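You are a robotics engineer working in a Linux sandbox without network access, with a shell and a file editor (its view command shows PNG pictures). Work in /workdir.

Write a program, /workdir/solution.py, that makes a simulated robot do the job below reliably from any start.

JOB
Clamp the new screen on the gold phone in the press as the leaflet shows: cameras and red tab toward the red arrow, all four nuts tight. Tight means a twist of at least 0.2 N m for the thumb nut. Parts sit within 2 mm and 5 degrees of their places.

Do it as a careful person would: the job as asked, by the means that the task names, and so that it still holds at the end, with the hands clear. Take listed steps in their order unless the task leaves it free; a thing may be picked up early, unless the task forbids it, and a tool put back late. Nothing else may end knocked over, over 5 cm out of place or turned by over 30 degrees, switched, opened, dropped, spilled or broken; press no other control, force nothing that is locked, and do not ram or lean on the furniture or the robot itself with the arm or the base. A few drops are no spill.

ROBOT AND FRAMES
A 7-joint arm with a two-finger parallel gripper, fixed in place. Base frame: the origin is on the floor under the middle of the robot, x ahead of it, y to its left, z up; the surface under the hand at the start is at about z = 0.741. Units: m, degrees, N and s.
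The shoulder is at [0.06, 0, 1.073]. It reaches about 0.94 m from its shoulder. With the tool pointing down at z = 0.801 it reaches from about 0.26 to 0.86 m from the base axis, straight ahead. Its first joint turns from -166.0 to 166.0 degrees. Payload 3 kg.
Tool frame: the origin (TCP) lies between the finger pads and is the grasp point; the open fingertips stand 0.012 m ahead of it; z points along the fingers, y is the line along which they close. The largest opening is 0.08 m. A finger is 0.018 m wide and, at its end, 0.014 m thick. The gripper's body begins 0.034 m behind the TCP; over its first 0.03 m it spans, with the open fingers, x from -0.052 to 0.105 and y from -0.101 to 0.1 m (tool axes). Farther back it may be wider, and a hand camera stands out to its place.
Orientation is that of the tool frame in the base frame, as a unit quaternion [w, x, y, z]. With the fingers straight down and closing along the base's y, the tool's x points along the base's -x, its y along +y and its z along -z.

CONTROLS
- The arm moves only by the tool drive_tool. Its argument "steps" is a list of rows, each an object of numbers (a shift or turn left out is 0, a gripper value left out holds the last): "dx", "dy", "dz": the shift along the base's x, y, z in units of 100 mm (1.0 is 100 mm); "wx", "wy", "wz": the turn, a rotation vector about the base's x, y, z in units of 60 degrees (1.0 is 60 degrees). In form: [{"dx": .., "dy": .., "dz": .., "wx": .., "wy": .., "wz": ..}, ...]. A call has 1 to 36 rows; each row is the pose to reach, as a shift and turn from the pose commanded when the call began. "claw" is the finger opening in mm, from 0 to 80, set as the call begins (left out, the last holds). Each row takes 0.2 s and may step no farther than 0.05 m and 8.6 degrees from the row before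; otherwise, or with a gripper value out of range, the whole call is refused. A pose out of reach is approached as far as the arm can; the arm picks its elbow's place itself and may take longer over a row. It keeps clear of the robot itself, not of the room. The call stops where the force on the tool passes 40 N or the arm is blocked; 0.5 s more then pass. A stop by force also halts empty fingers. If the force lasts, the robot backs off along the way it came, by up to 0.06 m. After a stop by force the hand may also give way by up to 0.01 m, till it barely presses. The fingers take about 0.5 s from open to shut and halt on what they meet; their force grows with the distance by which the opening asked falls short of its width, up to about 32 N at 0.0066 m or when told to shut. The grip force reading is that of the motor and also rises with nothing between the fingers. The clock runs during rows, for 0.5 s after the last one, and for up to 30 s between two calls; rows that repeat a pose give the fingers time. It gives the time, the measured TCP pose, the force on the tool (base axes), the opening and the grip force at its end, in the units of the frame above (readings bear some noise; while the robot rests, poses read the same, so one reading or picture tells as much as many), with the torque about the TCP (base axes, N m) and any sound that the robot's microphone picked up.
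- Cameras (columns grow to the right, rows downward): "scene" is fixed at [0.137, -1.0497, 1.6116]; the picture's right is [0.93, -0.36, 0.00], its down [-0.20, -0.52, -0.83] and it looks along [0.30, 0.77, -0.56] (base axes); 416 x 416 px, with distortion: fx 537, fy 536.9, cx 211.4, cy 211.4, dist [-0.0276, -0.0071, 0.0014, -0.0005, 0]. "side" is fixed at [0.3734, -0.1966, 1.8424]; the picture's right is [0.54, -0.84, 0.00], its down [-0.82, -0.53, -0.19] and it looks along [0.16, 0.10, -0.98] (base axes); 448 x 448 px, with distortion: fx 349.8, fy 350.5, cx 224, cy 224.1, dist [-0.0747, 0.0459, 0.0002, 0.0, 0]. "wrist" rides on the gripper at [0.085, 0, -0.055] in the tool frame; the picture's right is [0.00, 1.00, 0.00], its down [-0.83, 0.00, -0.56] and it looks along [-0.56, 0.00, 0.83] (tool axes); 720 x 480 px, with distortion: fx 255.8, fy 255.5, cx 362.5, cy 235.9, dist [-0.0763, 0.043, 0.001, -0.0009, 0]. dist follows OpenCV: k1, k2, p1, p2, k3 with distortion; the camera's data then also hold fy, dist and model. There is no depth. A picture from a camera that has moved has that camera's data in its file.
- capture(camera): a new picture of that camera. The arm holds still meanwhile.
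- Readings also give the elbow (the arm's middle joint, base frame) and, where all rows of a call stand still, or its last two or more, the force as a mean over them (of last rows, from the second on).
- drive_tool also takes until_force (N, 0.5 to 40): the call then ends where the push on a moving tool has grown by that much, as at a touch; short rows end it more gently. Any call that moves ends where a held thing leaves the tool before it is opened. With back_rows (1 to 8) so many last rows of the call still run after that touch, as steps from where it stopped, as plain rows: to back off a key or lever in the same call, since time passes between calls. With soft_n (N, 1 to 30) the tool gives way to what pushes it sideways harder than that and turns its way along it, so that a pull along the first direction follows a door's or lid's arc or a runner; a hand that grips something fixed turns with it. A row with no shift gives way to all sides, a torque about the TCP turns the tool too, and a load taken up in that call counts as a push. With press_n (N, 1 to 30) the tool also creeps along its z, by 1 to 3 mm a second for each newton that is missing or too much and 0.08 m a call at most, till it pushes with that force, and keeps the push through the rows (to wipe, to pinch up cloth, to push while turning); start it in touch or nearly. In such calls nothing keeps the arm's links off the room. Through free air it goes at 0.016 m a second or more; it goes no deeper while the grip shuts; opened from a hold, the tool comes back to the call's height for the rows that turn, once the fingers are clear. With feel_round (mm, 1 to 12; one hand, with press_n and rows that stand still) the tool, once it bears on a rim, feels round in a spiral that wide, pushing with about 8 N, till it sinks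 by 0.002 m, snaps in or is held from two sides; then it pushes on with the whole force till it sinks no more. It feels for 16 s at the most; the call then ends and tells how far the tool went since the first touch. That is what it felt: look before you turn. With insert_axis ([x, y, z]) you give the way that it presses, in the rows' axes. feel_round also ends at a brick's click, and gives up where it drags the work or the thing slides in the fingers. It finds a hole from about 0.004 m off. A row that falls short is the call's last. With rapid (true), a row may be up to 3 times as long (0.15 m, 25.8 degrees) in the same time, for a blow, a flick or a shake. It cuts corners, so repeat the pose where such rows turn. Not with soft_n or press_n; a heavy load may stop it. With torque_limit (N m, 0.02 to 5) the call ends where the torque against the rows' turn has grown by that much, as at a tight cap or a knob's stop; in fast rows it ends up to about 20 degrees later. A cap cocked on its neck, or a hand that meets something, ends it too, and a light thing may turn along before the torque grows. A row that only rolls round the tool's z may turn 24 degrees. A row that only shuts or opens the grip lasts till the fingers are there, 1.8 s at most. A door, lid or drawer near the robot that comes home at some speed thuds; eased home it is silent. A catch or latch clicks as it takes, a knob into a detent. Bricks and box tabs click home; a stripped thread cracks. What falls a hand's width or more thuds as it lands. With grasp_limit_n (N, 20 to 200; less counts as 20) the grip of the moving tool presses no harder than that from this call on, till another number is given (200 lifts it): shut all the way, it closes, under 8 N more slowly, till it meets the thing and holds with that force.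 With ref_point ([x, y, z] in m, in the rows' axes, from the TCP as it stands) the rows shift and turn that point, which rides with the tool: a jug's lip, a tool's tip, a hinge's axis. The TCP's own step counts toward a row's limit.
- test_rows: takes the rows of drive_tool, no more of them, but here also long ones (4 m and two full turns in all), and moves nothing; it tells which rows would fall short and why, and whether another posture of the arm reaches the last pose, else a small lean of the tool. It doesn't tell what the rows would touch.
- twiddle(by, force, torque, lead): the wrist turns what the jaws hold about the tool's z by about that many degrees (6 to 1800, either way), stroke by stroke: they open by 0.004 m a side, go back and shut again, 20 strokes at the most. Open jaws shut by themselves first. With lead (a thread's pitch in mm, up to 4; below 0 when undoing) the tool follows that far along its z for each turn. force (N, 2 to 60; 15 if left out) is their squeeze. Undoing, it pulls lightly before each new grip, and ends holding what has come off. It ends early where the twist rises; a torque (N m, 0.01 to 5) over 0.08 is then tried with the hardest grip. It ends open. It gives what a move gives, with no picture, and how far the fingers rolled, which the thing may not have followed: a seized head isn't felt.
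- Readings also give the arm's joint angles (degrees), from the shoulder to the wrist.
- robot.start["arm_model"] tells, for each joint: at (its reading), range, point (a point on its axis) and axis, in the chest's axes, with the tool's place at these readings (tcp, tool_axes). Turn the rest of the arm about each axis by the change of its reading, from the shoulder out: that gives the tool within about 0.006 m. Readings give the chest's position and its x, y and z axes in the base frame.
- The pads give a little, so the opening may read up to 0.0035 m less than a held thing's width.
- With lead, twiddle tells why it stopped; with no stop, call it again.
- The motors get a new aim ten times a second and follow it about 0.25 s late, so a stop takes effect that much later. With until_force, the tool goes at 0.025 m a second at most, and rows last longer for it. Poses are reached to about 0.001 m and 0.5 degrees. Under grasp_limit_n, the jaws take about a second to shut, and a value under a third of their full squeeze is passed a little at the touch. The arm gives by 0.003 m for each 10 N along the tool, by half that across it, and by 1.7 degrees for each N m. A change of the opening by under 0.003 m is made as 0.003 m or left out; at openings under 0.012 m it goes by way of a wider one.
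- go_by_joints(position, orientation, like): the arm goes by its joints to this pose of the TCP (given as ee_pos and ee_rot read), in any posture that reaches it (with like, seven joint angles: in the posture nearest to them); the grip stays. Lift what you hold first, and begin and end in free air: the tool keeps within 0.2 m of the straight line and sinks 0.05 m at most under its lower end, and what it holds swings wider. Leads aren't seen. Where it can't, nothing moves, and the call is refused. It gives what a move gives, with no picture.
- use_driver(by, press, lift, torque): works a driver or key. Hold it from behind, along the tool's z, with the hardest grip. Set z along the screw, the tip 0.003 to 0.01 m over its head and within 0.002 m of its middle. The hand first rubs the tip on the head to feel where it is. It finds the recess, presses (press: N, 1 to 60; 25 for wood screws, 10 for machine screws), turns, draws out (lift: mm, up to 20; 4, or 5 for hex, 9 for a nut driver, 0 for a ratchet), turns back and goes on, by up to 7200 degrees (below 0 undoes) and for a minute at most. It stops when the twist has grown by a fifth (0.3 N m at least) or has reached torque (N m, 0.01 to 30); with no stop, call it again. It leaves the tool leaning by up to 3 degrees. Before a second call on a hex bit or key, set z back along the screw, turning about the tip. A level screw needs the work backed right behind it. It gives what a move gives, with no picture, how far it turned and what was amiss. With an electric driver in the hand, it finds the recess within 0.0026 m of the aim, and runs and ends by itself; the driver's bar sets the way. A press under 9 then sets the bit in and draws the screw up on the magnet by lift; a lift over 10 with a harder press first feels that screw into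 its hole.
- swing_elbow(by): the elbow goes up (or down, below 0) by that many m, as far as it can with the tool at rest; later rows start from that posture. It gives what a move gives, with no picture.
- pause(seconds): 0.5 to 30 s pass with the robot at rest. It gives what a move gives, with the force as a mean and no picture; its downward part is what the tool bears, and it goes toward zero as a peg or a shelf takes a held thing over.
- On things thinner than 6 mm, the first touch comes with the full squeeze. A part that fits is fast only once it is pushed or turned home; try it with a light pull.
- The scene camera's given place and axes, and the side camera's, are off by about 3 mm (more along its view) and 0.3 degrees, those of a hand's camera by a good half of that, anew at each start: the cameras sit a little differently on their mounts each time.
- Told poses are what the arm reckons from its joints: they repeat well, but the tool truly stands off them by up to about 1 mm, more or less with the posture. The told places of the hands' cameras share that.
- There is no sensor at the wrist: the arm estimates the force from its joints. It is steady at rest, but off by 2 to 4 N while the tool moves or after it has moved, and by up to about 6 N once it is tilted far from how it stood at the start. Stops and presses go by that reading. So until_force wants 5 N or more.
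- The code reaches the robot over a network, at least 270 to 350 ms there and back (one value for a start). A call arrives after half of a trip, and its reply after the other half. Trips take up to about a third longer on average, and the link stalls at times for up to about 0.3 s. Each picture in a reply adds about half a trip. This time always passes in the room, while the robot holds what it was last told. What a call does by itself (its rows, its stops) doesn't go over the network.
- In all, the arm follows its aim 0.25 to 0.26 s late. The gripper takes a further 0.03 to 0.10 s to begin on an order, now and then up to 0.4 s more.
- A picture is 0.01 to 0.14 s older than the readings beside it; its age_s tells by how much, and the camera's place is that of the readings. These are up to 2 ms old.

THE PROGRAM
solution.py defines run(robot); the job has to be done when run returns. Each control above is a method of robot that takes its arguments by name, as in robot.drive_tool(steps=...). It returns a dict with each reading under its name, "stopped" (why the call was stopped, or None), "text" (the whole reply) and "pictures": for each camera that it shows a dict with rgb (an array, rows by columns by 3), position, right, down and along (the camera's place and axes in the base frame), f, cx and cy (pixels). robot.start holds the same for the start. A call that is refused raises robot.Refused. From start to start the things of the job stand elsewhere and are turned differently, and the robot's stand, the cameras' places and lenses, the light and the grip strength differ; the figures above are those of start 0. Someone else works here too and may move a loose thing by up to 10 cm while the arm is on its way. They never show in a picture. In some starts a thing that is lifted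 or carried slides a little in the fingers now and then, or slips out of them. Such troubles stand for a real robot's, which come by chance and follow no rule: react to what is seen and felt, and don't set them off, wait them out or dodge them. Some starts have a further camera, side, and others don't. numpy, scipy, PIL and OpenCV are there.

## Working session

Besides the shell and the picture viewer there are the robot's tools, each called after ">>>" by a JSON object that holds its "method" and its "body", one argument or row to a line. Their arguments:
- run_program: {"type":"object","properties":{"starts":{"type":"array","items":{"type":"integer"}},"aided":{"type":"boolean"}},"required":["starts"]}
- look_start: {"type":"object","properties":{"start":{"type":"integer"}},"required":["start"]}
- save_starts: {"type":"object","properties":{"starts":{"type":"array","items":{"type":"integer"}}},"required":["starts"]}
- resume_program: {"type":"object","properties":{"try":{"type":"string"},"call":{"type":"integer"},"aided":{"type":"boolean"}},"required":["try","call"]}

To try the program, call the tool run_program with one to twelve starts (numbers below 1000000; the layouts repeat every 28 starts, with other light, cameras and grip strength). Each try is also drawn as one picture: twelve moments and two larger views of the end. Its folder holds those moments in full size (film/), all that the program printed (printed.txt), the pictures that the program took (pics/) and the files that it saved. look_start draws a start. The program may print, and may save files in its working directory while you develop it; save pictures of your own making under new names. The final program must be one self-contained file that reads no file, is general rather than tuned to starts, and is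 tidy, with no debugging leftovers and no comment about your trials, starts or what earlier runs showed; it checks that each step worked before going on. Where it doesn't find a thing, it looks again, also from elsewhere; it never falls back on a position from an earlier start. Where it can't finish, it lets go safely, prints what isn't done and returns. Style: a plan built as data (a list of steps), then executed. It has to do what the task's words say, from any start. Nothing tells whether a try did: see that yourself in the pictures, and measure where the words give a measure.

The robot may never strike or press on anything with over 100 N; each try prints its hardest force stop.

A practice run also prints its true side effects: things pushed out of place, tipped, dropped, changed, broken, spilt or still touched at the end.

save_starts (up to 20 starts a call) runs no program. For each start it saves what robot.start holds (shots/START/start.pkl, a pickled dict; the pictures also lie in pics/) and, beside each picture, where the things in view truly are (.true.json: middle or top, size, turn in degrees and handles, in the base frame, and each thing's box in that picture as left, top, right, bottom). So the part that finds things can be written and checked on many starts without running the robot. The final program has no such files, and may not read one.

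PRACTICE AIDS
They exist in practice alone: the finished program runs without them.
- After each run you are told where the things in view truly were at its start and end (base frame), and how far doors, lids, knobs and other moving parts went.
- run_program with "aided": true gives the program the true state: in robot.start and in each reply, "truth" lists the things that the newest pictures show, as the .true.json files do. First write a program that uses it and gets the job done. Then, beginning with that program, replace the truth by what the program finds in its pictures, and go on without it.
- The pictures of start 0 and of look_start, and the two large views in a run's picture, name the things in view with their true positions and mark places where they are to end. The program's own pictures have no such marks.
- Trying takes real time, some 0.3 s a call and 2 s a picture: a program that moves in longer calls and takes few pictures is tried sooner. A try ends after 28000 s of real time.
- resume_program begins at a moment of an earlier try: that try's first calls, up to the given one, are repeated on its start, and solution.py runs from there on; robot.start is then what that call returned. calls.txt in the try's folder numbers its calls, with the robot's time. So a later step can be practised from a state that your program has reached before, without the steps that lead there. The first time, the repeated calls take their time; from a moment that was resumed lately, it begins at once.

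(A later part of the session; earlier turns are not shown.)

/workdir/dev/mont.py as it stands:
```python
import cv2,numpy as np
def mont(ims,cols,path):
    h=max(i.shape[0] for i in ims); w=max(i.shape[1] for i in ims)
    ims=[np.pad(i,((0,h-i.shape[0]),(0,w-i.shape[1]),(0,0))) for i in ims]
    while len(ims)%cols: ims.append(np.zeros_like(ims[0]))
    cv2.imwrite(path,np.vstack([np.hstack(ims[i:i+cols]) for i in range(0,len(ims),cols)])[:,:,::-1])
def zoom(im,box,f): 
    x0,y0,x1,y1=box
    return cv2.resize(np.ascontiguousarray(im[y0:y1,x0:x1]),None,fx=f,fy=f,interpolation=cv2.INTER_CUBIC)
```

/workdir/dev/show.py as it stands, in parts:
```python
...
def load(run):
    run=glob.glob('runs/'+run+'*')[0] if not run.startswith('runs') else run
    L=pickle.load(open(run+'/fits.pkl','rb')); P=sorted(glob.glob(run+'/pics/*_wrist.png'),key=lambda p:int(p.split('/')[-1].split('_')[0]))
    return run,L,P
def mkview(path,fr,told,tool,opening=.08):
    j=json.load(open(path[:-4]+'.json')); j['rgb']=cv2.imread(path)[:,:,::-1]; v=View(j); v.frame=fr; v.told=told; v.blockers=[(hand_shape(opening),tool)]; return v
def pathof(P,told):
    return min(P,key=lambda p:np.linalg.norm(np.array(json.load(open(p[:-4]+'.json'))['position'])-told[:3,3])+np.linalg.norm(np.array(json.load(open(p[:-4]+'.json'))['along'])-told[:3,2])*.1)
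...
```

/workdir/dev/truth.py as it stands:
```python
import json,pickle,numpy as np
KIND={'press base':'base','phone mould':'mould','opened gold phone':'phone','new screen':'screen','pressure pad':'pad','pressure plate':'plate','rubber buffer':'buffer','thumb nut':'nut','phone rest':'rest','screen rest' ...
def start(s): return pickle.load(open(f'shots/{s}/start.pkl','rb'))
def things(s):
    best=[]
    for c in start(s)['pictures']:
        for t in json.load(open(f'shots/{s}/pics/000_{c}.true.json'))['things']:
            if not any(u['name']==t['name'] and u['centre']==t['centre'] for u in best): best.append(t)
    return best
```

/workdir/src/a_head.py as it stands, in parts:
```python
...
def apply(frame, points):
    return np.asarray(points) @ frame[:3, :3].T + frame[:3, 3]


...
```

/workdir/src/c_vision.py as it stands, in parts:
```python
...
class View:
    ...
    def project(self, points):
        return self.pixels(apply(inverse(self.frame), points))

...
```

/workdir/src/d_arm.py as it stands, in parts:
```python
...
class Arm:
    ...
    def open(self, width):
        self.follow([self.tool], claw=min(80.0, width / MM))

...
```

```bash
cd /workdir && cat src/f_job.py src/z_plan.py dev/dbg.py dev/d.sh
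```

```text
# ---------------------------------------------------------------------------------------------
# The job
# ---------------------------------------------------------------------------------------------

POST_TOP = 77 * MM
POST_REACH = 0.786          # how far from the shoulder a nut can be turned with an upright hand
POST_ROOM = 0.05            # what a post needs in front of the leaflet for the hand to swing round
FREE_TURNS = 5.2            # that a nut makes before it meets its buffer
PITCH = 1.0                 # of the thread, in millimetres
TORQUE = 0.4                # twice what counts as tight, as the wrist feels a twist only roughly


class Job(Bench):

    def posts(self, base):
        return apply(base, np.c_[POSTS * MM, np.zeros(4)])

    # Taking and laying down ------------------------------------------------------------------

    def inspect(self, part, grasp):
        """Go over a part and measure its pose from close by."""
        kind, opening = part.kind, grasp.width + FINGER_GAP
        tool = shifted(grasp.frame @ grasp.grip, 0.045 * UP)
        views = [self.look_beside(tool, opening)]
        self.travel(tool)
        views.append(self.look())
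        result = best_fit(views, kind.shape, part.frame, leeway(kind, 3, 1.5, 4, 2),
                          self.things(part), kind.usual_share - 0.05)
        if not result.suits(kind) or not marked(views, kind, result.frame):
            raise Trouble(f"the {kind.name} is not where it was")
        part.frame = result.frame
        if tilt_of(part.frame) < LEVEL:
            part.frame = levelled(part.frame, kind.patch[2] * MM)

    def take(self, part, grasp):
        arm, kind, goal = self.arm, part.kind, grasp.frame @ grasp.grip
        self.travel(shifted(goal, 0.03 * UP), grasp.width + FINGER_GAP)
        if arm.creep(goal, 9, 3 * MM) and arm.tool[2, 3] > goal[2, 3] + 3 * MM:
            raise Trouble(f"the hand met something on its way down to the {kind.name}")
        arm.shut(kind.force)
        frame = inverse(arm.tool) @ grasp.frame
        self.loose.remove(part)
        self.held = Part(kind, shifted(frame, (0, -(frame @ grasp.grip)[1, 3], 0)))
        self.held_width, self.taken_from = grasp.width, grasp.frame
        self.check_hold()
        arm.lift(0.025, 0.01)

    def measure_held(self):
        """Take a picture and correct the pose of the held part from it."""
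        view, kind = self.arm.look(), self.held.kind
        result = best_fit([view], kind.shape, self.arm.tool @ self.held.frame,
                          [4, 2, 3, 1, 4, 1] if kind.period else [2, 0.2, 0.1, 0.1, 1, 0.01],
                          self.press(), kind.usual_share - 0.05)
        if not result.suits(kind):
            raise Trouble(f"the {kind.name} does not sit right in the fingers")
        self.held.frame = inverse(self.arm.tool) @ result.frame
        view.blockers.append((kind.shape, result.frame))
        return view

    def let_go(self):
        """Open the fingers and draw them up. Returns the part, which is loose again."""
        part = Part(self.held.kind, self.arm.tool @ self.held.frame)
        self.arm.open(self.held_width + FINGER_GAP)
        self.held = None
        self.loose.append(part)
        self.arm.lift(0.05, 0.015)
        return part

    def free_spot(self, kind, grip, width, also=()):
        """A free place in easy reach to lay a part down with this grip."""
        relief = Relief(self.things() + list(also), self.table - 4 * MM)
        outline = shape_points(kind.shape)
        outline = outline[outline[:, 2] == outline[:, 2].min()] * (1, 1, 0)
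        outline = np.vstack([outline, outline + 0.02 * unit(outline + 1e-9) * (1, 1, 0)])
        angle, options = azimuth(self.base[:3, 3]), []
        for turn, distance in itertools.product(range(-30, 31, 2), np.arange(0.42, 0.72, 0.015)):
            place = polar(angle + turn, distance, self.table)
            if cv2.pointPolygonTest(self.ground, tuple(place[:2] / MM), True) < -50:
                continue
            frames = [level(place, angle + turn + heading) for heading in range(0, 360, 30)]
            frames = [frame for frame in frames if relief.room(apply(frame, outline)) == 16]
            if frames:
                cost, frame = easiest(frames, grip, width, relief)
                options.append((cost + 8 * gap_between(frame, self.base), frame))
        for cost, frame in sorted(options, key=lambda option: option[0])[:40]:
            if cost < np.inf and any(grasp.plain and grasp.cost < 3
                                     for grasp in grasps(kind, frame, relief)):
                return frame
        raise Trouble(f"there is no free place for the {kind.name}")

    def lay_down(self, frame):
        self.travel(shifted(frame @ inverse(self.held.frame), 0.03 * UP))
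        with suppress(Trouble):
            self.measure_held()
        goal = frame @ inverse(self.held.frame)
        self.arm.move(shifted(goal, 0.015 * UP))
        if not self.arm.creep(shifted(goal, -0.008 * UP), 7):
            raise Trouble("there is no table under the free place")
        self.check_hold()
        part = self.let_go()
        part.frame = level([*part.frame[:2, 3], frame[2, 3]], yaw_of(part.frame))
        return part

    def any_grasp(self, part):
        options = grasps(part.kind, part.frame, self.relief(part))
        if not options:
            raise Trouble(f"the hand cannot get at the {part.kind.name}")
        return options[0]

    def move_aside(self, part, also=()):
        """Carry a part to a place where it can be taken properly."""
        grasp = self.any_grasp(part)
        frame = self.free_spot(part.kind, grasp.grip, grasp.width, also)
        self.take(part, grasp)
        self.lay_down(frame)

    def choose(self, parts, seats):
        """The best of these parts and its grasp, and whether that takes it straight to a seat."""
        options = []
        for part in parts:
            relief = self.relief(part)
            found = grasps(part.kind, part.frame, relief)
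            options += [(100 + grasp.cost, part, grasp) for grasp in found[:1]]
            options += [(grasp.cost + easiest(seats, grasp.grip, grasp.width, relief)[0],
                         part, grasp) for grasp in found[:40] if grasp.plain]
        if not options:
            raise Trouble("the part is not in sight, or the hand cannot get at it")
        cost, part, grasp = min(options, key=lambda option: option[0])
        return part, grasp, cost < 100

    def fetch(self, kind, post):
        """Take a part of this kind in a grip with which it can go into the press."""
        seats = [self.base @ seat_of(kind, post) @ turn for turn in kind.turns]
        for _ in range(3):
            part, grasp, _ = self.choose([part for part in self.loose if part.kind is kind], seats)
            self.inspect(part, grasp)
            _, grasp, direct = self.choose([part], seats)
            if direct:
                return self.take(part, grasp)
            self.move_aside(part)
        raise Trouble(f"the {kind.name} cannot be taken so that it goes into the press")

    # Making room -----------------------------------------------------------------------------

    def shortfall(self, base):
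        """How much nearer the base has to come for the hand to work at all four posts."""
        sheet = inverse(level(self.leaflet[:3, 3], yaw_of(self.leaflet)))
        return max(max(radius(post) - POST_REACH, apply(sheet, post)[1] + POST_ROOM)
                   for post in self.posts(base))

    def wanted_base(self):
        inward = -level((0, 0, 0), azimuth(self.base[:3, 3]))[:3, 0]
        shortfall = self.shortfall(self.base)
        return shifted(self.base, inward * (shortfall + 4 * MM) * (shortfall > 0))

    def clear_round_press(self):
        """Move the small parts that the built-up press would shut in."""
        base = self.wanted_base()
        press = [(BASE.shape, base), (PLATE.shape, base @ seat_of(PLATE))]
        press += [(NUT.shape, base @ seat_of(NUT, post)) for post in range(4)]
        for part in [part for part in self.loose if not part.kind.period]:
            others = [(other.kind.shape, other.frame) for other in self.loose
                      if other is not part and not other.kind.period]
            relief = Relief(press + others + self.fixtures(), self.table - 4 * MM)
            crowded = Relief(press, self.table).height(part.frame[:3, 3], 16) > self.table + MM
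            if crowded or not any(grasp.cost < 5.5 for grasp in grasps(part.kind, part.frame, relief)):
                if grasps(part.kind, part.frame, self.relief(part)):
                    self.inspect(part, self.any_grasp(part))
                    self.move_aside(part, press)

    def draw_press_near(self):
        """Draw the base by its posts, each along its diagonal so that the base does not turn."""
        wanted = self.wanted_base()
        for _ in range(8):
            if self.shortfall(self.base) <= 0:
                return
            others = Relief(self.things()[1:], self.table - 4 * MM)
            footprint, points = shape_points(BASE.shape), hand_points(0.026)
            options = []
            for post, length in itertools.product(self.posts(self.base), range(6, 31, 3)):
                pull = unit(post - self.base[:3, 3]) * length * MM
                moved = shifted(self.base, pull)
                if others.room(apply(moved, footprint)):
                    left = max(self.shortfall(moved) + 2 * MM, 0) + 0.2 * gap_between(moved, wanted)
                    options.append((left, post, pull))
            if not options:
                break
            _, post, pull = min(options, key=lambda option: option[0])
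            relief = self.relief()
            heading = np.degrees(np.arctan2(pull[1], pull[0]))
            tools = [hand(post + 0.055 * UP, heading + turn) for turn in (90, -90, 0, 180)]
            tool = min(tools, key=lambda tool: strain(tool, points, relief))
            self.travel(shifted(tool, 0.045 * UP), 0.026)
            if self.arm.creep(tool, 9):
                raise Trouble("the hand met something on its way down to a post")
            self.arm.shut(FIRM)
            self.arm.move(shifted(self.arm.tool, pull), 0.004)
            self.arm.open(0.026)
            self.base = shifted(self.base, pull)
            self.arm.lift(0.05)
            self.remeasure_base()
        if self.shortfall(self.base) > 8 * MM:
            raise Trouble("the base cannot be drawn within reach")

    def remeasure_base(self):
        angle, distance = azimuth(self.base[:3, 3]), min(radius(self.base[:3, 3]) - 0.02, 0.72)
        self.measure_base([self.look_from(angle, distance, 0.16, turn) for turn in (0, 80)], 6, 4)

    # Building the stack ----------------------------------------------------------------------

    def offset(self, frame, seat):
        """How far a part is beside its seat and over it, and how far it is turned or tilted."""
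        local = inverse(self.base @ seat) @ frame
        return np.hypot(*local[:2, 3]), local[2, 3], max(tilt_of(local), abs(yaw_of(local)))

    def lower_onto(self, kind, post):
        """Line the held part up over its seat and let it down. Returns that seat."""
        arm = self.arm
        seats = [self.base @ seat_of(kind, post) @ turn for turn in kind.turns]
        if kind is NUT:
            seats = [seat for seat in seats if twist(seat @ inverse(self.held.frame)) > 80]
        _, seat = easiest(seats, inverse(self.held.frame), self.held_width, self.relief())
        seat = inverse(self.base) @ seat

        def tool(height):
            return shifted(self.base @ seat @ inverse(self.held.frame), height * UP)

        self.travel(tool(POST_TOP + 0.018 - kind.seat * MM))
        for _ in range(4):
            self.measure_base([self.measure_held()])
            arm.move(tool((kind.hover + 6) * MM), 0.012)
            self.measure_base([self.measure_held()])
            arm.move(tool(kind.hover * MM))
            arm.creep(tool(-8 * MM), 7)
            if arm.tool[2, 3] - tool(0)[2, 3] > kind.fall * MM and kind in (MOULD, PLATE, BUFFER):
                arm.feel_in(9)
            self.check_hold()
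            if kind.period:
                self.measure_held()
            beside, over, turned = self.offset(arm.tool @ self.held.frame, seat)
            if beside < 2 * MM and over < kind.fall * MM:
                return seat
            arm.move(tool((kind.hover + 10) * MM), 0.01)
        raise Trouble(f"the {kind.name} does not go onto its seat")

    def check_seated(self, part, seat, post):
        views, kind = [self.look()], part.kind
        while True:
            result = best_fit(views, kind.shape, self.base @ seat, leeway(kind, 2, 2, 0.5, 1),
                              self.things(part), kind.usual_share - 0.05)
            beside, over, turned = self.offset(result.frame, seat)
            if (result.suits(kind) and marked(views, kind, result.frame)
                    and beside < 1.6 * MM and abs(over) < 2.5 * MM and turned < 3):
                break
            if len(views) > 1:
                raise Trouble(f"the {kind.name} does not sit in its place")
            views.append(self.look_beside(self.arm.tool, self.arm.opening))
        self.loose.remove(part)
        self.fitted[kind, post] = seat

    def put_in(self, kind, post=None):
        self.fetch(kind, post)
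        seat = self.lower_onto(kind, post)
        self.check_seated(self.let_go(), seat, post)

    # The nuts --------------------------------------------------------------------------------

    def measure_nut(self, post):
        """Look at the nut on a post and note its height."""
        seat = self.fitted.pop((NUT, post))
        result = best_fit([self.look()], NUT.shape, self.base @ seat, leeway(NUT, 0.5, 2, 0.1, 0),
                          self.things(), NUT.usual_share)
        beside, over, _ = self.offset(result.frame, seat)
        if not result.suits(NUT) or beside > 2 * MM:
            raise Trouble("the nut is not on its post")
        self.fitted[NUT, post] = shifted(seat, over * UP)
        return seat[2, 3] + over

    def screw_on(self, post):
        """Start a nut on its thread without letting go, then run it down to just over the buffer."""
        arm = self.arm
        self.fetch(NUT, post)
        seat = self.lower_onto(NUT, post)
        start, self.held = twist(arm.tool) + 110, None
        self.fitted[NUT, post] = shifted(seat, -FREE_TURNS * PITCH * MM * UP)
        arm.move(shifted(arm.tool @ level((0, 0, 0), start), -start / 360 * PITCH * MM * UP))
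        arm.twiddle(FREE_TURNS * 360 - start, PITCH, TORQUE)
        arm.lift(0.025, 0.01)
        self.measure_nut(post)

    def turn_nut(self, post, angle):
        """Take hold of the nut on a post and turn it on. Returns whether it became tight."""
        _, _, height, _, width = NUT.grips[0]

        def tool():
            place = apply(self.base @ self.fitted[NUT, post], height * MM * UP)
            return hand(place, azimuth(place) + MIDDLE_TWIST + 60)

        self.travel(shifted(tool(), 0.03 * UP), width * MM + FINGER_GAP)
        self.measure_nut(post)
        self.arm.move(shifted(tool(), 0.015 * UP))
        if self.arm.creep(tool(), 9):
            raise Trouble("the hand met something on its way down to a nut")
        tight = self.arm.twiddle(angle, PITCH, TORQUE)
        self.arm.lift(0.025, 0.01)
        return tight

    def tighten(self):
        """Go over the nuts crosswise, half a turn at a time, until all four are tight in one round."""
        for _ in range(10):
            if all([self.turn_nut(post, 200) for post in range(4)]):
                return
        raise Trouble("the nuts do not become tight")

    # Getting clear ---------------------------------------------------------------------------

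    def withdraw(self):
        """Put back whatever the hand holds, and draw the hand up."""
        if self.holds():
            self.lay_down(self.taken_from)
        self.held = None
        self.arm.open(self.arm.opening + FINGER_GAP)
        self.arm.lift(np.clip(self.table + 0.2 - self.arm.tool[2, 3], 0, 0.1))

    def recover(self):
        """Get the hand empty and clear, and look at everything again."""
        self.withdraw()
        if self.leaflet is not None:
            try:
                self.remeasure_base()
            except Trouble:
                self.find_base()
                self.remeasure_base()
            self.find_parts()
        elif self.base is not None:
            self.find_base()


PLAN = [
    ("find the press base", Job.find_base),
    ("measure the base and the camera", Job.calibrate),
    ("find the leaflet", Job.find_leaflet),
    ("find the parts", Job.find_parts),
    ("clear the room round the press", Job.clear_round_press),
    ("bring the press within reach", Job.draw_press_near),
    ("set the mould on the two pins", Job.put_in, MOULD),
    ("lay the phone in the mould, cameras toward the arrow", Job.put_in, PHONE),
    ("lay the screen on the phone, red tab toward the arrow", Job.put_in, SCREEN),
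    ("lay the pad on the screen", Job.put_in, PAD),
    ("slide the plate onto the four posts", Job.put_in, PLATE),
    *[(f"put a buffer on post {post + 1}", Job.put_in, BUFFER, post) for post in range(4)],
    *[(f"screw a nut onto post {post + 1}", Job.screw_on, post) for post in range(4)],
    ("tighten the four nuts crosswise", Job.tighten),
    ("take the hand away", Job.withdraw),
]
ATTEMPTS = 5


def run(robot):
    job = Job(robot)
    for number, (title, action, *arguments) in enumerate(PLAN):
        for attempt in range(ATTEMPTS):
            try:
                if attempt:
                    job.recover()
                action(job, *arguments)
                break
            except (Trouble, robot.Refused) as trouble:
                print(f"Trouble with the step '{title}': {trouble}.")
        else:
            with suppress(Trouble, robot.Refused):
                job.withdraw()
            print("Not done: " + "; ".join(step[0] for step in PLAN[number:]) + ".")
            return
    print("The screen is clamped on the phone, and all four nuts are tight.")


import pickle as _pk, time as _tm, traceback as _tb
_LOG=[]; _JL=[]; _R=[None]; _D=[0]
def _P(F): return '%s y%.1f t%.1f'%((F[:3,3]*1000).round(1).tolist(),yaw_of(F),tilt_of(F))
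class _Rec:
    def __init__(s,r): s.r=r; s.start=r.start; s.last=r.start; s.Refused=r.Refused; s.n=0; s.pics=0; s.truth=r.start.get('truth')
    def __getattr__(s,name):
        def call(**k):
            o=getattr(s.r,name)(**k); s.n+=1
            if name=='capture': s.pics+=1; s.truth=o.get('truth')
            elif 'ee_pos' in o:
                s.last=o; snd=[l for l in o['text'].split('\n') if l.startswith(('sound','heard','mic')) or 'thud' in l or 'click' in l or 'crack' in l]
                _JL.append((s.n,name,o['time'],o['ee_pos'],o['joint angles'],o['opening'],o['grip_force']))
                if 'feel_round' in k: print('      feel:',[l for l in o['text'].split('\n') if 'fe' in l or 'sank' in l])
                if o['stopped'] or snd or name!='drive_tool': print('      #%d %s t%.0f z%.1f F%s op%.1f | %s %s'%(s.n,name,o['time'],o['ee_pos'][2]*1e3,o['ft_force'],o['opening']*1e3,(o['stopped'] or '')[:75],snd or ''),*([round(k['by']),o.get('fingers rolled'),o['joint angles'][2::4]] if name in('twiddle','swing_elbow') else []))
            return o
        return call
def _wrap(cls,name,post=None):
    f=getattr(cls,name)
    def g(self,*a,**k):
        r=f(self,*a,**k)
        if post: post(self,r,*a)
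        return r
    setattr(cls,name,g)
_bf=best_fit
def best_fit(views,shape,guess,spread,*a,**k):
    r=_bf(views,shape,guess,spread,*a,**k); import sys; who=sys._getframe(1).f_code.co_name
    if who!='find':
        d=inverse(guess)@r.frame; print('      #%d p%d %s %.2f n%d d%s r%s'%(_R[0].n,_R[0].pics,who,r.share,r.count,(d[:3,3]*1e3).round(1).tolist(),turn_between(np.eye(4),d).round(1).tolist()))
        _LOG.append((who,_R[0].pics,[(v.frame,v.told,v.blockers[0][1],_R[0].last["opening"]) for v in views],[k.name for k in (BASE,*PARTS) if k.shape is shape],guess,r.frame,_R[0].truth))
    return r
def _gr(self,r,part,g): print('    took',part.kind.name,'cost %.1f'%g.cost,'grip',(g.grip[:3,3]*1e3).round(1).tolist(),'tilt %.0f twist %.0f r %.3f'%(tilt_of(g.grip@DOWN),twist(self.arm.tool),radius(self.arm.tool[:3,3])),'op %.1f'%(self.arm.opening*1e3))
_wrap(Job,'take',_gr)
_wrap(Job,'offset',lambda s,r,*a:print('      offset %.1f over %.1f turn %.1f'%(r[0]*1e3,r[1]*1e3,r[2])))
_wrap(Job,'lay_down',lambda s,r,*a:print('    laid',_P(r.frame)))
_wrap(Job,'remeasure_base',lambda s,r,*a:print('    base',_P(s.base),'short %.1f'%(s.shortfall(s.base)*1e3) if s.leaflet is not None else ''))
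_wrap(Job,'spot',lambda s,r,v,k:s.missing(k) and print('    missing',k.name,s.missing(k),'views',len(v)))
_wrap(Job,'measure_nut',lambda s,r,p:print('    nut',p,'%.1f'%(r*1e3),[(t['name'][:9],t['foot_top_z'][0],t['tilt']) for t in _R[0].truth or [] if t['name'] in('thumb nut','pressure plate') and t['centre'][2]>.79]))
_wrap(Job,'inspect',lambda s,r,p,g:print('    seen',_P(p.frame),[(t['foot_top_z'][0],t['tilt']) for t in _R[0].truth or [] if np.linalg.norm(t['centre'][:2]-p.frame[:2,3])<.01 and 'rest' not in t['name']]))
_J=[None]
def _step(title,f):
    def g(job,*a):
        _J[0]=job; print('== #%d t%.0f cpu%.0f %s'%(_R[0].n,_R[0].last['time'],_tm.process_time(),title)); return f(job,*a)
    return g
PLAN=[(t,_step(t,f),*a) for t,f,*a in PLAN]
_run=run
def run(robot):
    import io,sys
    _R[0]=_Rec(robot); out=sys.stdout; f=open('debug.txt','w'); sys.stdout=f
    try: _run(_R[0])
    except Exception: _tb.print_exc(file=f)
    finally: sys.stdout=out; f.close(); _pk.dump(_LOG,open('fits.pkl','wb')); _pk.dump(_JL,open('joints.pkl','wb'))
    L=open('debug.txt').read().split('\n'); print('\n'.join(l[:160] for l in L if l and l[0] not in ' ='),'| last:',[l for l in L if l.startswith('==')][-1])
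#!/bin/sh
# d.sh run [from] : compact debug log
sed -n "/${2:-.}/,\$p" runs/$1*/debug.txt | sed -e 's/stopped in row \([0-9]*\): the force on the tool changed by as much as was asked.*/touch r\1/' -e 's/drive_tool/dt/' -e 's/-0\.0/0/g' -e 's/0\.0/0/g' -e 's/, /,/g' -e 's/^ *//' -e 's/measure_/m_/' | cut -c1-200
```

```bash
cd /workdir && cat dev/x2.py; ls runs; cat runs/020*/printed.txt | cut -c1-220 | head -60; cat dev/sub.py dev/show.py
```

```text
def run(robot):
    a=Arm.__new__(Arm); a.robot=robot; last=[None]; n0=a.note
    def note(r): n0(r); last[0]=r
    a.note=note; a.note(robot.pause(seconds=0.5)); f=open('debug.txt','w')
    P=[(.7163,.0075),(.6281,.1207),(.7177,.1197),(.6268,.0084)]
    def yaws(p):
        T=[t for t in robot.capture(camera='scene')['truth'] if t['name']=='thumb nut']
        T=[t for t in T if np.hypot(*np.subtract(t['centre'][:2],p))<.02]
        return T[0]['yaw'] if T else None
    def roll(ang,step,hold=0,**k):
        n=int(np.ceil(abs(ang)/step)); rows=[dict(wz=ang/60*i/n) for i in range(1,n+1)]
        a.note(robot.drive_tool(steps=rows+rows[-1:]*hold,**k))
    def mz(): return '%.2f'%last[0]['moment'][2]
    for rnd,(lim,step) in enumerate([(None,10),(None,10),(0.3,5),(0.4,10),(0.5,10)]):
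        for i,p in enumerate(P):
            if rnd==0: P[i]=p=POS[i]
            pl=np.r_[p,.8272]; tool=hand(pl,azimuth(pl)+MIDDLE_TWIST+70)
            a.raise_elbow(); a.move(shifted(tool,.026*UP),claw=41); a.move(tool,.008); out=['r%d p%d y%s open %s'%(rnd,i,yaws(p),mz())]
            a.shut(200); out.append('shut '+mz()+' g%.0f |'%last[0]['grip_force']); y0=yaw_of(a.tool@DOWN)
            if lim is None:
                for k in range(5):
                    roll(-30,step); out.append(mz()+'(%.1f)'%wrap(yaw_of(a.tool@DOWN)-y0+30*(k+1)))
            else:
                roll(-120,step,torque_limit=lim); out.append('lim %.1f rolled %.0f %s %s'%(lim,wrap(y0-yaw_of(a.tool@DOWN)),mz(),bool(a.stopped)))
            y1=yaw_of(a.tool@DOWN); a.open(.041); out.append('| open %s (%.1f) y%s j3 %.0f t%.0f'%(mz(),wrap(yaw_of(a.tool@DOWN)-y1),yaws(p),a.swivel,last[0]['time']))
            print(' '.join(out),[l for l in last[0]['text'].split('\n') if 'heard' in l] or '',file=f,flush=True); a.lift(.026)
POS=[[0.7165, 0.0071], [0.6265, 0.1202], [0.7174, 0.1199], [0.6267, 0.0082]]
002_start1
004_start0
005_start19
006_start20
007_start19
008_start19
009_start19
010_start37
010_start43
011_start34
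011_start38
011_start40
011_start41
011_start44
011_start45
011_start47
011_start50
011_start53
011_start54
012_start19
013_start19
014_start19
015_start19
016_start47
017_start47
018_start47
019_start3
019_start5
020_start3
def sub(path, old, new):
    s=open(path).read(); assert s.count(old)==1,(path,old,s.count(old)); open(path,'w').write(s.replace(old,new))
# usage: show.py run idx...   (idx: index in fits log, negative ok, or pN:who)
import sys; exec(open('dev/lib.py').read())
def load(run):
    run=glob.glob('runs/'+run+'*')[0] if not run.startswith('runs') else run
    L=pickle.load(open(run+'/fits.pkl','rb')); P=sorted(glob.glob(run+'/pics/*_wrist.png'),key=lambda p:int(p.split('/')[-1].split('_')[0]))
    return run,L,P
def mkview(path,fr,told,tool,opening=.08):
    j=json.load(open(path[:-4]+'.json')); j['rgb']=cv2.imread(path)[:,:,::-1]; v=View(j); v.frame=fr; v.told=told; v.blockers=[(hand_shape(opening),tool)]; return v
def pathof(P,told):
    return min(P,key=lambda p:np.linalg.norm(np.array(json.load(open(p[:-4]+'.json'))['position'])-told[:3,3])+np.linalg.norm(np.array(json.load(open(p[:-4]+'.json'))['along'])-told[:3,2])*.1)
KN={k.name:k for k in (BASE,*PARTS)}
if __name__=='__main__':
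    run,L,P=load(sys.argv[1]); ims=[]
    for a in sys.argv[2:]:
        full=a.endswith('f'); a=a.rstrip('f')
        es=[e for e in L if e[1]==int(a[1:])] if a[0]=='p' else [L[int(a)]]
        for who,n,vs,names,guess,res,truth in es:
            v=mkview(P[n] if len(vs)==1 else pathof(P,vs[-1][1]),*vs[-1][:3],*vs[-1][3:])
            if full: ims.append(v.image.astype(np.uint8)); break
            ims.append(draw(v,KN[names[0]].shape,res,z=-600))
    mont(ims,2 if len(ims)>1 else 1,'view/a.png')
```

```bash
cd /workdir && cat runs/020*/debug.txt | cut -c1-260; ls runs/020*; tail -5 runs/020*/calls.txt | cut -c1-300
```

```text
r0 p0 y-155.0 open -0.04 shut -0.03 g44 | 0.12(-0.2) -0.03(-0.5) -0.02(-0.3) 0.00(-0.3) 0.07(-0.3) | open 0.07 (-0.1) y55.0 j3 -10 t1234 
r0 p1 y5.0 open 0.08 shut 0.10 g44 | -0.01(0.0) 0.05(0.1) 0.18(0.1) -0.05(0.5) 0.02(0.3) | open -0.05 (0.0) y-144.0 j3 -7 t1256 
r0 p2 y-139.0 open 0.08 shut 0.02 g44 | 0.04(0.4) 0.07(0.0) 0.01(0.2) 0.04(0.3) -0.03(0.3) | open -0.09 (-0.0) y71.0 j3 -11 t1275 
r0 p3 y98.0 open 0.00 shut 0.00 g44 | -0.03(-0.0) -0.02(-0.1) 0.03(0.1) -0.04(-0.4) 0.21(0.0) | open 0.16 (-0.1) y-52.0 j3 -17 t1294 
r1 p0 y55.0 open 0.05 shut 0.04 g44 | 0.25(0.3) 0.17(0.6) 0.25(0.7) 0.29(0.9) 0.23(0.6) | open 0.04 (-0.6) y-69.0 j3 -18 t1313 
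r1 p1 y-144.0 open 0.10 shut 0.05 g44 | 0.20(0.5) 0.23(0.5) 0.44(0.8) 0.45(1.0) 0.52(1.2) | open -0.04 (-1.1) y89.0 j3 -17 t1334 
r1 p2 y72.0 open 0.00 shut -0.03 g44 | -0.07(0.3) -0.06(0.4) 0.06(0.3) 0.04(0.5) 0.20(0.7) | open -0.03 (-0.2) y-77.0 j3 -20 t1354 
r1 p3 y-52.0 open -0.03 shut -0.07 g44 | 0.04(-0.0) -0.06(0.1) 0.27(0.2) 0.08(0.4) 0.10(0.5) | open -0.07 (-0.2) y172.0 j3 -25 t1372 
r2 p0 y-69.0 open 0.01 shut -0.17 g43 | lim 0.3 rolled 21 -0.33 True | open -0.04 (0.6) y-85.0 j3 -3 t1387 
r2 p1 y89.0 open 0.09 shut 0.12 g44 | lim 0.3 rolled 5 -0.30 True | open -0.09 (0.1) y86.0 j3 5 t1397 
r2 p2 y-77.0 open 0.04 shut 0.07 g44 | lim 0.3 rolled 1 -0.14 True | open -0.10 (0.2) y-82.0 j3 5 t1407 
r2 p3 y172.0 open 0.01 shut -0.05 g44 | lim 0.3 rolled 16 -0.26 True | open 0.00 (0.6) y172.0 j3 1 t1418 
r3 p0 y-85.0 open -0.08 shut -0.06 g44 | lim 0.4 rolled 6 -0.16 True | open -0.08 (0.0) y-84.0 j3 4 t1428 
r3 p1 y86.0 open 0.09 shut -0.03 g44 | lim 0.4 rolled 17 0.03 True | open -0.08 (0.0) y76.0 j3 7 t1438 
r3 p2 y-82.0 open 0.09 shut 0.07 g44 | lim 0.4 rolled 49 -0.17 True | open -0.03 (0.4) y-104.0 j3 1 t1449 
r3 p3 y172.0 open -0.01 shut -0.10 g44 | lim 0.4 rolled 18 -0.06 True | open 0.11 (0.6) y170.0 j3 4 t1459 
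r4 p0 y-84.0 open 0.04 shut 0.13 g44 | lim 0.5 rolled 62 -0.22 True | open -0.02 (0.8) y-126.0 j3 -4 t1471 
r4 p1 y76.0 open -0.05 shut -0.06 g44 | lim 0.5 rolled 18 0.15 True | open -0.03 (-0.5) y76.0 j3 9 t1482 
r4 p2 y-104.0 open 0.22 shut 0.13 g44 | lim 0.5 rolled 119 0.24 False | open -0.01 (-0.6) y-137.0 j3 -12 t1495 
r4 p3 y170.0 open -0.03 shut 0.02 g44 | lim 0.5 rolled 120 0.17 False | open -0.05 (-0.1) y139.0 j3 -16 t1511 
calls.txt
debug.txt
film
film.png
pics
printed.txt
solution.py
655 1504.6 s drive_tool
656 1509.5 s drive_tool
657 1510.7 s drive_tool
658 1511.1 s capture
659 1512.7 s drive_tool
```

```bash
cd /workdir && cat dev/lib.py; python3 - <<'E'
import pickle,glob,numpy as np
for r in sorted(glob.glob('runs/*')):
    try: J=pickle.load(open(r+'/joints.pkl','rb'))
    except Exception: continue
    g=[round(j[6]) for j in J if len(j)>6 and j[6]>5]
    if g: print(r,len(J),np.percentile(g,[10,50,90,100]))
E
grep -c "took" runs/*/debug.txt | tr '\n' ' '; grep -n "left the tool" runs/*/debug.txt | cut -c1-140
```

```text
import sys,pickle,glob,time; sys.path.insert(0,'dev')
from mont import *
from truth import *
for f in sorted(glob.glob('src/*.py')): exec(compile(open(f).read(),f,'exec'))
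LOGS={int(p.split('start')[1].split('/')[0]):p for p in sorted(glob.glob('runs/01[01]_start*/log.pkl'))}
class Replay:
    def __init__(s,st): s.start=st
    def capture(s,**k): return s.next
def views_of(path):
    st,L=pickle.load(open(path,'rb')); R=Replay(st); a=Arm(R); V=[]
    for n,r,o in L:
        a.note(r); R.next=o; v=a.look(); v.tag=n; v.reading=r; v.raw=o['pictures']['wrist']['position']; V.append(v)
    return a,V
def true_frames(s):
    return [(KIND[t['name']],level([*t['centre'][:2],t['foot_top_z'][0]],t['yaw'])) for t in things(s%28) if t['name'] in KIND]
def draw(v,shape,F,blockers=(),z=-450,pad=15):
    l,p,n,w=match_edges(v,shape,F,blockers,2); q=v.project(apply(F,l))
    x0,y0=np.maximum(q.min(0)-pad,0).astype(int); x1,y1=(q.max(0)+pad).astype(int)
    if z<0: z=-z/max(x1-x0,(y1-y0)*1.3)
    im=zoom(np.clip(v.image,0,255).astype(np.uint8),(x0,y0,x1,y1),z)
    for a,b,ww in zip(q,p,w):
        g=ww>0 and np.linalg.norm(a-b)<.8; a=((a-(x0,y0)+.5)*z-.5)
        cv2.circle(im,tuple((a*16).astype(int)),16,(255,0,255) if g else (255,255,0),-1,cv2.LINE_AA,4)
    return im
runs/018_start47 247 [17. 44. 44. 45.]
runs/019_start3 1965 [20. 44. 44. 45.]
runs/019_start5 260 [16. 19. 25. 26.]
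runs/012_start19/debug.txt:4 runs/013_start19/debug.txt:1 runs/014_start19/debug.txt:2 runs/015_start19/debug.txt:5 runs/016_start47/debug.txt:12 runs/017_start47/debug.txt:15 runs/018_start47/debug.txt:17 runs/019_start3/debug.txt:15 runs/019_start5/debug.txt:7 runs/020_start3/debug.txt:0 runs/014_start19/debug.txt:17:      #67 drive_tool t113 z850.4 F[-0.2, 0.7, 0.0] op0.0 | stopped in row 4: the held thing left the tool; the
runs/014_start19/debug.txt:41:<run_path>.Trouble: the arm was stopped (stopped in row 4: the held thing left the tool; the commanded pose is
runs/015_start19/debug.txt:82:      #175 drive_tool t288 z848.7 F[-0.5, 1.3, -1.1] op42.9 | stopped in row 4: the held thing left the tool; 
runs/015_start19/debug.txt:83:Trouble with the step 'lay the screen on the phone, red tab toward the arrow': the arm was stopped (stopped in
runs/017_start47/debug.txt:161:      #296 drive_tool t596 z782.2 F[-0.4, -1.5, -2.1] op0.0 | stopped in row 4: the held thing left the tool;
runs/017_start47/debug.txt:162:Trouble with the step 'screw a nut onto post 2': the arm was stopped (stopped in row 4: the held thing left t
runs/017_start47/debug.txt:169:      #326 drive_tool t646 z853.9 F[-0.8, -1.5, -1.7] op0.0 | stopped in row 3: the held thing left the tool;
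runs/017_start47/debug.txt:170:Trouble with the step 'screw a nut onto post 2': the arm was stopped (stopped in row 3: the held thing left t
runs/018_start47/debug.txt:84:      #181 drive_tool t274 z785.0 F[1.7, 0.3, -0.1] op17.7 | stopped in row 4: the held thing left the tool; t
runs/018_start47/debug.txt:85:Trouble with the step 'trial 8': the arm was stopped (stopped in row 4: the held thing left the tool; the comm
runs/019_start5/debug.txt:80:      #156 drive_tool t250 z851.8 F[0.4, 0.3, -1.1] op1.4 | stopped in row 5: the held thing left the tool; the
runs/019_start5/debug.txt:81:Trouble with the step 'put a buffer on post 1': the arm was stopped (stopped in row 5: the held thing left the 
```

```bash
cd /workdir && cat dev/truth.py; python3 -c "
import json;t=json.load(open('shots/0/pics/000_side.true.json'));print(json.dumps(t)[:1500])"; ls runs/019_start5 runs/019_start5/pics | head -30
```

```text
import json,pickle,numpy as np
KIND={'press base':'base','phone mould':'mould','opened gold phone':'phone','new screen':'screen','pressure pad':'pad','pressure plate':'plate','rubber buffer':'buffer','thumb nut':'nut','phone rest':'rest','screen rest':'rest'}
def start(s): return pickle.load(open(f'shots/{s}/start.pkl','rb'))
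def things(s):
    best=[]
    for c in start(s)['pictures']:
        for t in json.load(open(f'shots/{s}/pics/000_{c}.true.json'))['things']:
            if not any(u['name']==t['name'] and u['centre']==t['centre'] for u in best): best.append(t)
    return best
{"time_s": 0.0, "things": [{"name": "press base", "centre": [0.742, -0.014, 0.78], "size": [0.18, 0.124, 0.077], "yaw": -93.0, "tilt": 0, "foot_top_z": [0.742, 0.819], "box": [207, 136, 271, 195]}, {"name": "phone mould", "centre": [0.752, 0.265, 0.755], "size": [0.136, 0.069, 0.026], "yaw": -93.0, "tilt": 0, "foot_top_z": [0.742, 0.768], "box": [148, 100, 193, 140]}, {"name": "opened gold phone", "centre": [0.552, 0.262, 0.76], "size": [0.124, 0.058, 0.008], "yaw": -71.0, "tilt": 0, "foot_top_z": [0.756, 0.764], "box": [116, 155, 157, 174]}, {"name": "new screen", "centre": [0.666, 0.225, 0.757], "size": [0.124, 0.058, 0.003], "yaw": -93.0, "tilt": 0, "foot_top_z": [0.756, 0.759], "box": [147, 129, 185, 162]}, {"name": "pressure pad", "centre": [0.56, -0.051, 0.747], "size": [0.123, 0.057, 0.01], "yaw": -69.0, "tilt": 0, "foot_top_z": [0.742, 0.752], "box": [200, 205, 238, 229]}, {"name": "pressure plate", "centre": [0.725, -0.2, 0.755], "size": [0.144, 0.116, 0.026], "yaw": 1.0, "tilt": 0, "foot_top_z": [0.742, 0.768], "box": [258, 173, 310, 227]}, {"name": "rubber buffer", "centre": [0.634, -0.031, 0.75], "size": [0.018, 0.017, 0.016], "yaw": 86.0, "tilt": 0, "foot_top_z": [0.742, 0.758], "box": [222, 192, 228, 198]}, {"name": "rubber buffer", "centre": [0.619, 0.05, 0.75], "size": [0.018, 0.017, 0.016], "yaw": -163.0, "tilt": 0, "foot_top_z": [0.742, 0.758], "box": [199, 182, 205, 188]}, {"name": "rubber buffer", "centre": [0.52, -0.269, 0.75], "size": [0.018, 0.017, 0.01
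runs/019_start5:
calls.txt
debug.txt
film
film.png
fits.pkl
joints.pkl
pics
printed.txt
solution.py

runs/019_start5/pics:
000_scene.json
000_scene.png
000_side.json
000_side.png
000_wrist.json
000_wrist.png
003_wrist.json
003_wrist.png
006_wrist.json
006_wrist.png
008_wrist.json
008_wrist.png
011_wrist.json
011_wrist.png
013_wrist.json
013_wrist.png
016_wrist.json
016_wrist.png
```

```bash
cd /workdir && python3 - <<'E'
import pickle,glob,numpy as np
for r in ['019_start5','019_start3']:
    J=pickle.load(open('runs/'+r+'/joints.pkl','rb'))
    print([(j[0],round(j[5]*1e3,1),round(j[6])) for j in J if j[6]>5][:70])
E
dev/d.sh 019_start5 "buffer on post 1" | head -30; dev/d.sh 019_start3 "screw a nut onto post 1" | head -40
```

```text
[(46, 43.6, 25), (47, 43.6, 25), (48, 43.6, 25), (49, 43.6, 25), (50, 43.6, 25), (51, 43.6, 25), (53, 43.6, 25), (55, 43.6, 25), (56, 43.6, 25), (69, 57.6, 25), (70, 57.6, 25), (71, 57.6, 24), (72, 57.6, 25), (73, 57.6, 25), (75, 57.6, 25), (77, 57.6, 25), (78, 57.6, 25), (89, 57.2, 19), (90, 57.2, 19), (91, 57.2, 19), (92, 57.2, 19), (93, 57.2, 18), (95, 57.2, 19), (97, 57.2, 19), (98, 57.2, 19), (111, 55.1, 17), (112, 55.1, 17), (113, 55.1, 17), (114, 55.1, 18), (115, 55.1, 18), (117, 55.1, 18), (119, 55.1, 17), (120, 55.1, 18), (132, 15.8, 25), (133, 15.8, 26), (134, 15.8, 26), (135, 15.8, 25), (136, 15.8, 25), (138, 15.8, 25), (140, 15.8, 25), (141, 15.8, 25), (154, 15.8, 17), (155, 15.8, 18), (276, 16.2, 16), (277, 16.2, 16), (278, 16.2, 16), (279, 16.2, 16), (280, 16.2, 16), (282, 16.2, 16), (284, 16.2, 17), (285, 17.3, 19)]
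[(63, 16.1, 20), (64, 15.9, 20), (65, 15.9, 20), (66, 15.9, 19), (67, 15.9, 20), (69, 15.9, 20), (70, 16.1, 20), (109, 43.5, 44), (110, 43.5, 43), (111, 43.5, 45), (112, 43.5, 44), (113, 43.5, 44), (115, 43.5, 44), (117, 43.5, 44), (118, 43.5, 44), (131, 57.3, 44), (132, 57.3, 44), (133, 57.3, 44), (134, 57.3, 44), (135, 57.3, 44), (137, 57.3, 44), (139, 57.3, 44), (140, 57.3, 44), (153, 57.0, 17), (154, 57.0, 17), (155, 57.0, 17), (156, 57.0, 17), (157, 57.0, 17), (159, 57.0, 16), (161, 57.0, 17), (162, 57.0, 17), (175, 55.2, 20), (176, 55.0, 20), (177, 55.0, 20), (178, 55.0, 20), (179, 55.0, 20), (181, 55.0, 20), (183, 55.0, 20), (184, 55.0, 20), (198, 59.8, 43), (199, 59.8, 44), (200, 59.8, 45), (201, 59.8, 44), (202, 59.8, 44), (204, 59.8, 45), (206, 59.8, 44), (207, 59.8, 44), (208, 59.8, 44), (221, 15.6, 21), (222, 15.4, 20), (223, 15.4, 20), (224, 15.4, 20), (225, 15.4, 20), (227, 15.4, 20), (229, 15.4, 20), (230, 15.4, 20), (231, 16.8, 24), (243, 15.9, 21), (244, 15.6, 21), (245, 15.6, 20), (246, 15.6, 20), (247, 15.6, 20), (249, 15.6, 20), (251, 15.6, 21), (252, 17.0, 22), (264, 15.6, 20), (265, 15.6, 20), (266, 15.6, 21), (267, 15.6, 20), (268, 15.6, 20)]
== #145 t232 cpu18 put a buffer on post 1
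#150 p49 inspect 0.99 n198 d[-0.2,1.0,0.4] r[0.2,-0.5,0]
seen [476.2,11.6,741.4] y35.6 t0 [(0.742,0)]
took buffer cost 0.8 grip [0,0,15.5] tilt 0 twist 4 r 0.416 op 15.8
#156 dt t250 z851.8 F[0.4,0.3,-1.1] op1.4 | stopped in row 5: the held thing left the tool; the commanded pose is now t 
Trouble with the step 'put a buffer on post 1': the arm was stopped (stopped in row 5: the held thing left the tool; the commanded pose is now the measured one).
#162 p51 m_base 0.82 n190 d[0.3,0.1,0] r[0,0,-0.2]
base [669.2,111.0,740.9] y179.6 t0 short -25.3
== #174 t276 cpu23 put a buffer on post 1
#179 p59 inspect 0.29 n53 d[-0.9,1.7,0.1] r[2.1,0.3,0]
Trouble with the step 'put a buffer on post 1': the buffer is not where it was.
#185 p61 m_base 0.79 n181 d[-0.1,-0.1,0] r[0,0,0]
base [669.3,111.1,740.9] y179.6 t0 short -25.2
missing buffer 1 views 6
#200 swing_elbow t322 z1041.2 F[-0.2,-1.2,-0.1] op79.9 |   0 None [36.7,-1.0]
== #210 t337 cpu31 put a buffer on post 1
#214 p75 inspect 0.27 n50 d[-0.5,1.8,0.3] r[2.3,0.9,0]
Trouble with the step 'put a buffer on post 1': the buffer is not where it was.
#220 p77 m_base 0.79 n188 d[-0.1,0.2,0] r[0,0,-0.1]
base [669.4,110.9,740.9] y179.5 t0 short -25.1
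#223 swing_elbow t361 z1001.1 F[-0.8,-1.1,-0.5] op79.9 |   0 None [11.9,-5.2]
missing buffer 1 views 6
== #245 t394 cpu39 put a buffer on post 1
#249 p91 inspect 0.25 n47 d[0.4,2.1,0.6] r[3.2,0.9,0]
Trouble with the step 'put a buffer on post 1': the buffer is not where it was.
#255 p93 m_base 0.79 n182 d[0,-0.4,0] r[0,0,0.1]
base [669.4,111.3,740.9] y179.6 t0 short -25.1
== #267 t429 cpu44 put a buffer on post 1
#272 p101 inspect 0.99 n186 d[0.3,0.7,0.6] r[-0.5,0,0]
seen [609.5,-86.3,741.5] y102.3 t0 [(0.742,0)]
== #298 t502 cpu53 screw a nut onto post 1
#303 p89 inspect 0.93 n149 d[-0.8,1.9,1.7] r[1.2,1.1,0]
seen [595.4,-71.4,743.2] y97.4 t0 [(0.742,0)]
took nut cost 0.8 grip [0,0,15.5] tilt 0 twist -0 r 0.540 op 25.8
#312 p90 m_held 0.83 n38 d[-0.6,0.1,0] r[0,0.4,0]
#312 p90 m_base 0.82 n27 d[-0.1,0,0] r[0,0,0]
#314 p91 m_held 0.83 n38 d[0,0.1,0] r[0,0,0]
#314 p91 m_base 0.97 n32 d[-0.2,-0.5,0] r[0,0,0]
#316 dt t531 z834.5 F[0.2,0.6,0.6] op25.1 | touch r6
offset 0.3 over 2.0 turn 0.2
#318 p92 m_held 0.75 n36 d[-3.1,0,0] r[0,0.6,0]
#318 p92 m_base 0.85 n28 d[0.3,-0.7,0] r[0,0,-0.3]
#320 p93 m_held 0.77 n37 d[-0.1,0,0] r[0,0.3,0]
#320 p93 m_base 0.94 n32 d[0.2,-0.1,0] r[0,0,-0.2]
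#322 dt t538 z836.0 F[-0.1,-0.1,2.3] op25.1 | touch r5
offset 0.6 over 3.4 turn 0.3
#324 p94 m_held 0.77 n37 d[0,0,0] r[0,0.2,0]
#324 p94 m_base 0.90 n35 d[0,0.3,0] r[0,0,-0.1]
#326 p95 m_held 0.77 n37 d[0,0,0] r[0,0,0]
#326 p95 m_base 0.97 n33 d[0.2,0,0] r[0,0,0]
#328 dt t546 z835.9 F[0.8,0.3,0.6] op25.1 | touch r5
offset 0.1 over 3.3 turn 0.1
#330 p96 m_held 0.77 n37 d[0,0,0] r[0,0.1,0]
#330 p96 m_base 0.84 n32 d[-0.2,0,0] r[0,0,-0.1]
#332 p97 m_held 0.77 n37 d[0,0,0] r[0,-0.1,0]
#332 p97 m_base 0.92 n33 d[0,-0.1,0] r[0,0,0]
#334 dt t553 z835.9 F[-0.4,-1.0,1.7] op25.1 | touch r5
offset 0.8 over 3.3 turn 0.2
Trouble with the step 'screw a nut onto post 1': the nut does not go onto its seat.
#339 p98 m_held 0.77 n37 d[0.2,0,0] r[0,-0.2,0]
#341 dt t566 z759.0 F[0.2,-1.0,2.5] op25.1 | touch r10
laid [595.1,-71.3,743.2] y37.5 t0
#349 p100 m_base 0.96 n183 d[0.3,0.3,0] r[0,0,0]
base [672.1,64.0,741.4] y-90.5 t0 short -27.8
#352 swing_elbow t583 z1000.7 F[0.9,-0.2,0.5] op80 |   0 None [23.0,-10.4]
== #362 t596 cpu56 screw a nut onto post 1
#367 p108 inspect 0.96 n153 d[0,0.6,0.4] r[0.7,0.7,0]
seen [596.8,-69.9,741.8] y96.7 t0 [(0.742,0)]
took nut cost 0.8 grip [0,0,15.5] tilt 0 twist -1 r 0.541 op 25.1
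#376 p109 m_held 0.93 n43 d[0.4,0.1,0] r[0,-0.2,0]
```

```bash
cd /workdir && dev/d.sh 017 "screw a nut onto post 2" | head -24; python3 - <<'E'
exec(open('dev/show.py').read().split("if __name__")[0])
ims=[]
for r,sel in (('017',lambda e:e[0]=='inspect' and e[3]==['nut']),('019_start5',lambda e:e[0]=='inspect' and e[1]==59)):
    run,L,P=load(r)
    es=[e for e in L if sel(e)]
    print([e[1] for e in es])
    for e in es[-2:]:
        for vv in e[2]:
            v=mkview(pathof(P,vv[1]),*vv); c=v.project(apply(e[5],[0,0,.008])); x,y=c.astype(int)
            ims.append(zoom(v.image.astype(np.uint8),(x-45,y-40,x+45,y+40),4))
        print([ (t['centre'],t['tilt'],t['yaw'],t['size']) for t in e[6] if np.linalg.norm(t['centre'][:2]-e[5][:2,3])<.02])
mont(ims,3,'view/a.png')
E
```

```text
== #285 t576 cpu42 screw a nut onto post 2
#291 p78 inspect 0.99 n166 d[-0.4,-1.2,0] r[0.3,-0.6,0]
seen [490.2,-33.3,741.8] y170.2 t0 [(0.742,0)]
#296 dt t596 z782.2 F[-0.4,-1.5,-2.1] op0 | stopped in row 4: the held thing left the tool; the commanded pose is now t 
Trouble with the step 'screw a nut onto post 2': the arm was stopped (stopped in row 4: the held thing left the tool; the commanded pose is now the measured one).
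#302 p80 m_base 0.98 n161 d[0.1,-0.7,0] r[0,0,0.1]
base [649.1,81.0,741.7] y-90.2 t0 short -49.6
== #314 t623 cpu46 screw a nut onto post 2
#319 p88 inspect 0.96 n162 d[-0.4,-0.7,-1.7] r[1.0,-0.6,0]
seen [406.3,-160.5,740] y158.7 t0 [(0.74,0)]
took nut cost 0.8 grip [0,0,15.5] tilt 0 twist 3 r 0.382 op 25.0
#326 dt t646 z853.9 F[-0.8,-1.5,-1.7] op0 | stopped in row 3: the held thing left the tool; the commanded pose is now t ['heard: thud']
Trouble with the step 'screw a nut onto post 2': the arm was stopped (stopped in row 3: the held thing left the tool; the commanded pose is now the measured one).
#332 p90 m_base 0.98 n161 d[0.1,0.2,0] r[0,0,0]
base [649.4,80.9,741.7] y-90.2 t0 short -49.4
== #344 t673 cpu49 screw a nut onto post 2
#349 p98 inspect 0.68 n108 d[0.8,-0.9,-3.8] r[1.8,-0.7,0]
seen [471.2,-127.8,737.9] y163.5 t0 [(0.742,180)]
#352 dt t692 z754.9 F[0.6,-0.7,-2.1] op40.9 | touch r10
took nut cost 0.8 grip [0,0,15.5] tilt 0 twist 1 r 0.430 op 25.3
#358 p99 m_held 0.35 n16 d[0.2,0,0] r[0,0,0]
Trouble with the step 'screw a nut onto post 2': the nut does not sit right in the fingers.
#361 p100 m_held 0.35 n16 d[0.1,0,0] r[0,0.1,0]
#363 dt t714 z754.7 F[0.4,-0.6,1.1] op25.3 | touch r10
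[73, 78, 88, 98, 110, 122]
[([0.472, -0.127, 0.749], 180, 23.0, [0.027, 0.026, 0.015])]
[([0.47, -0.129, 0.749], 180, 27.0, [0.027, 0.026, 0.015])]
[59]
[([0.537, -0.029, 0.751], 90, 4.0, [0.018, 0.017, 0.016])]
```

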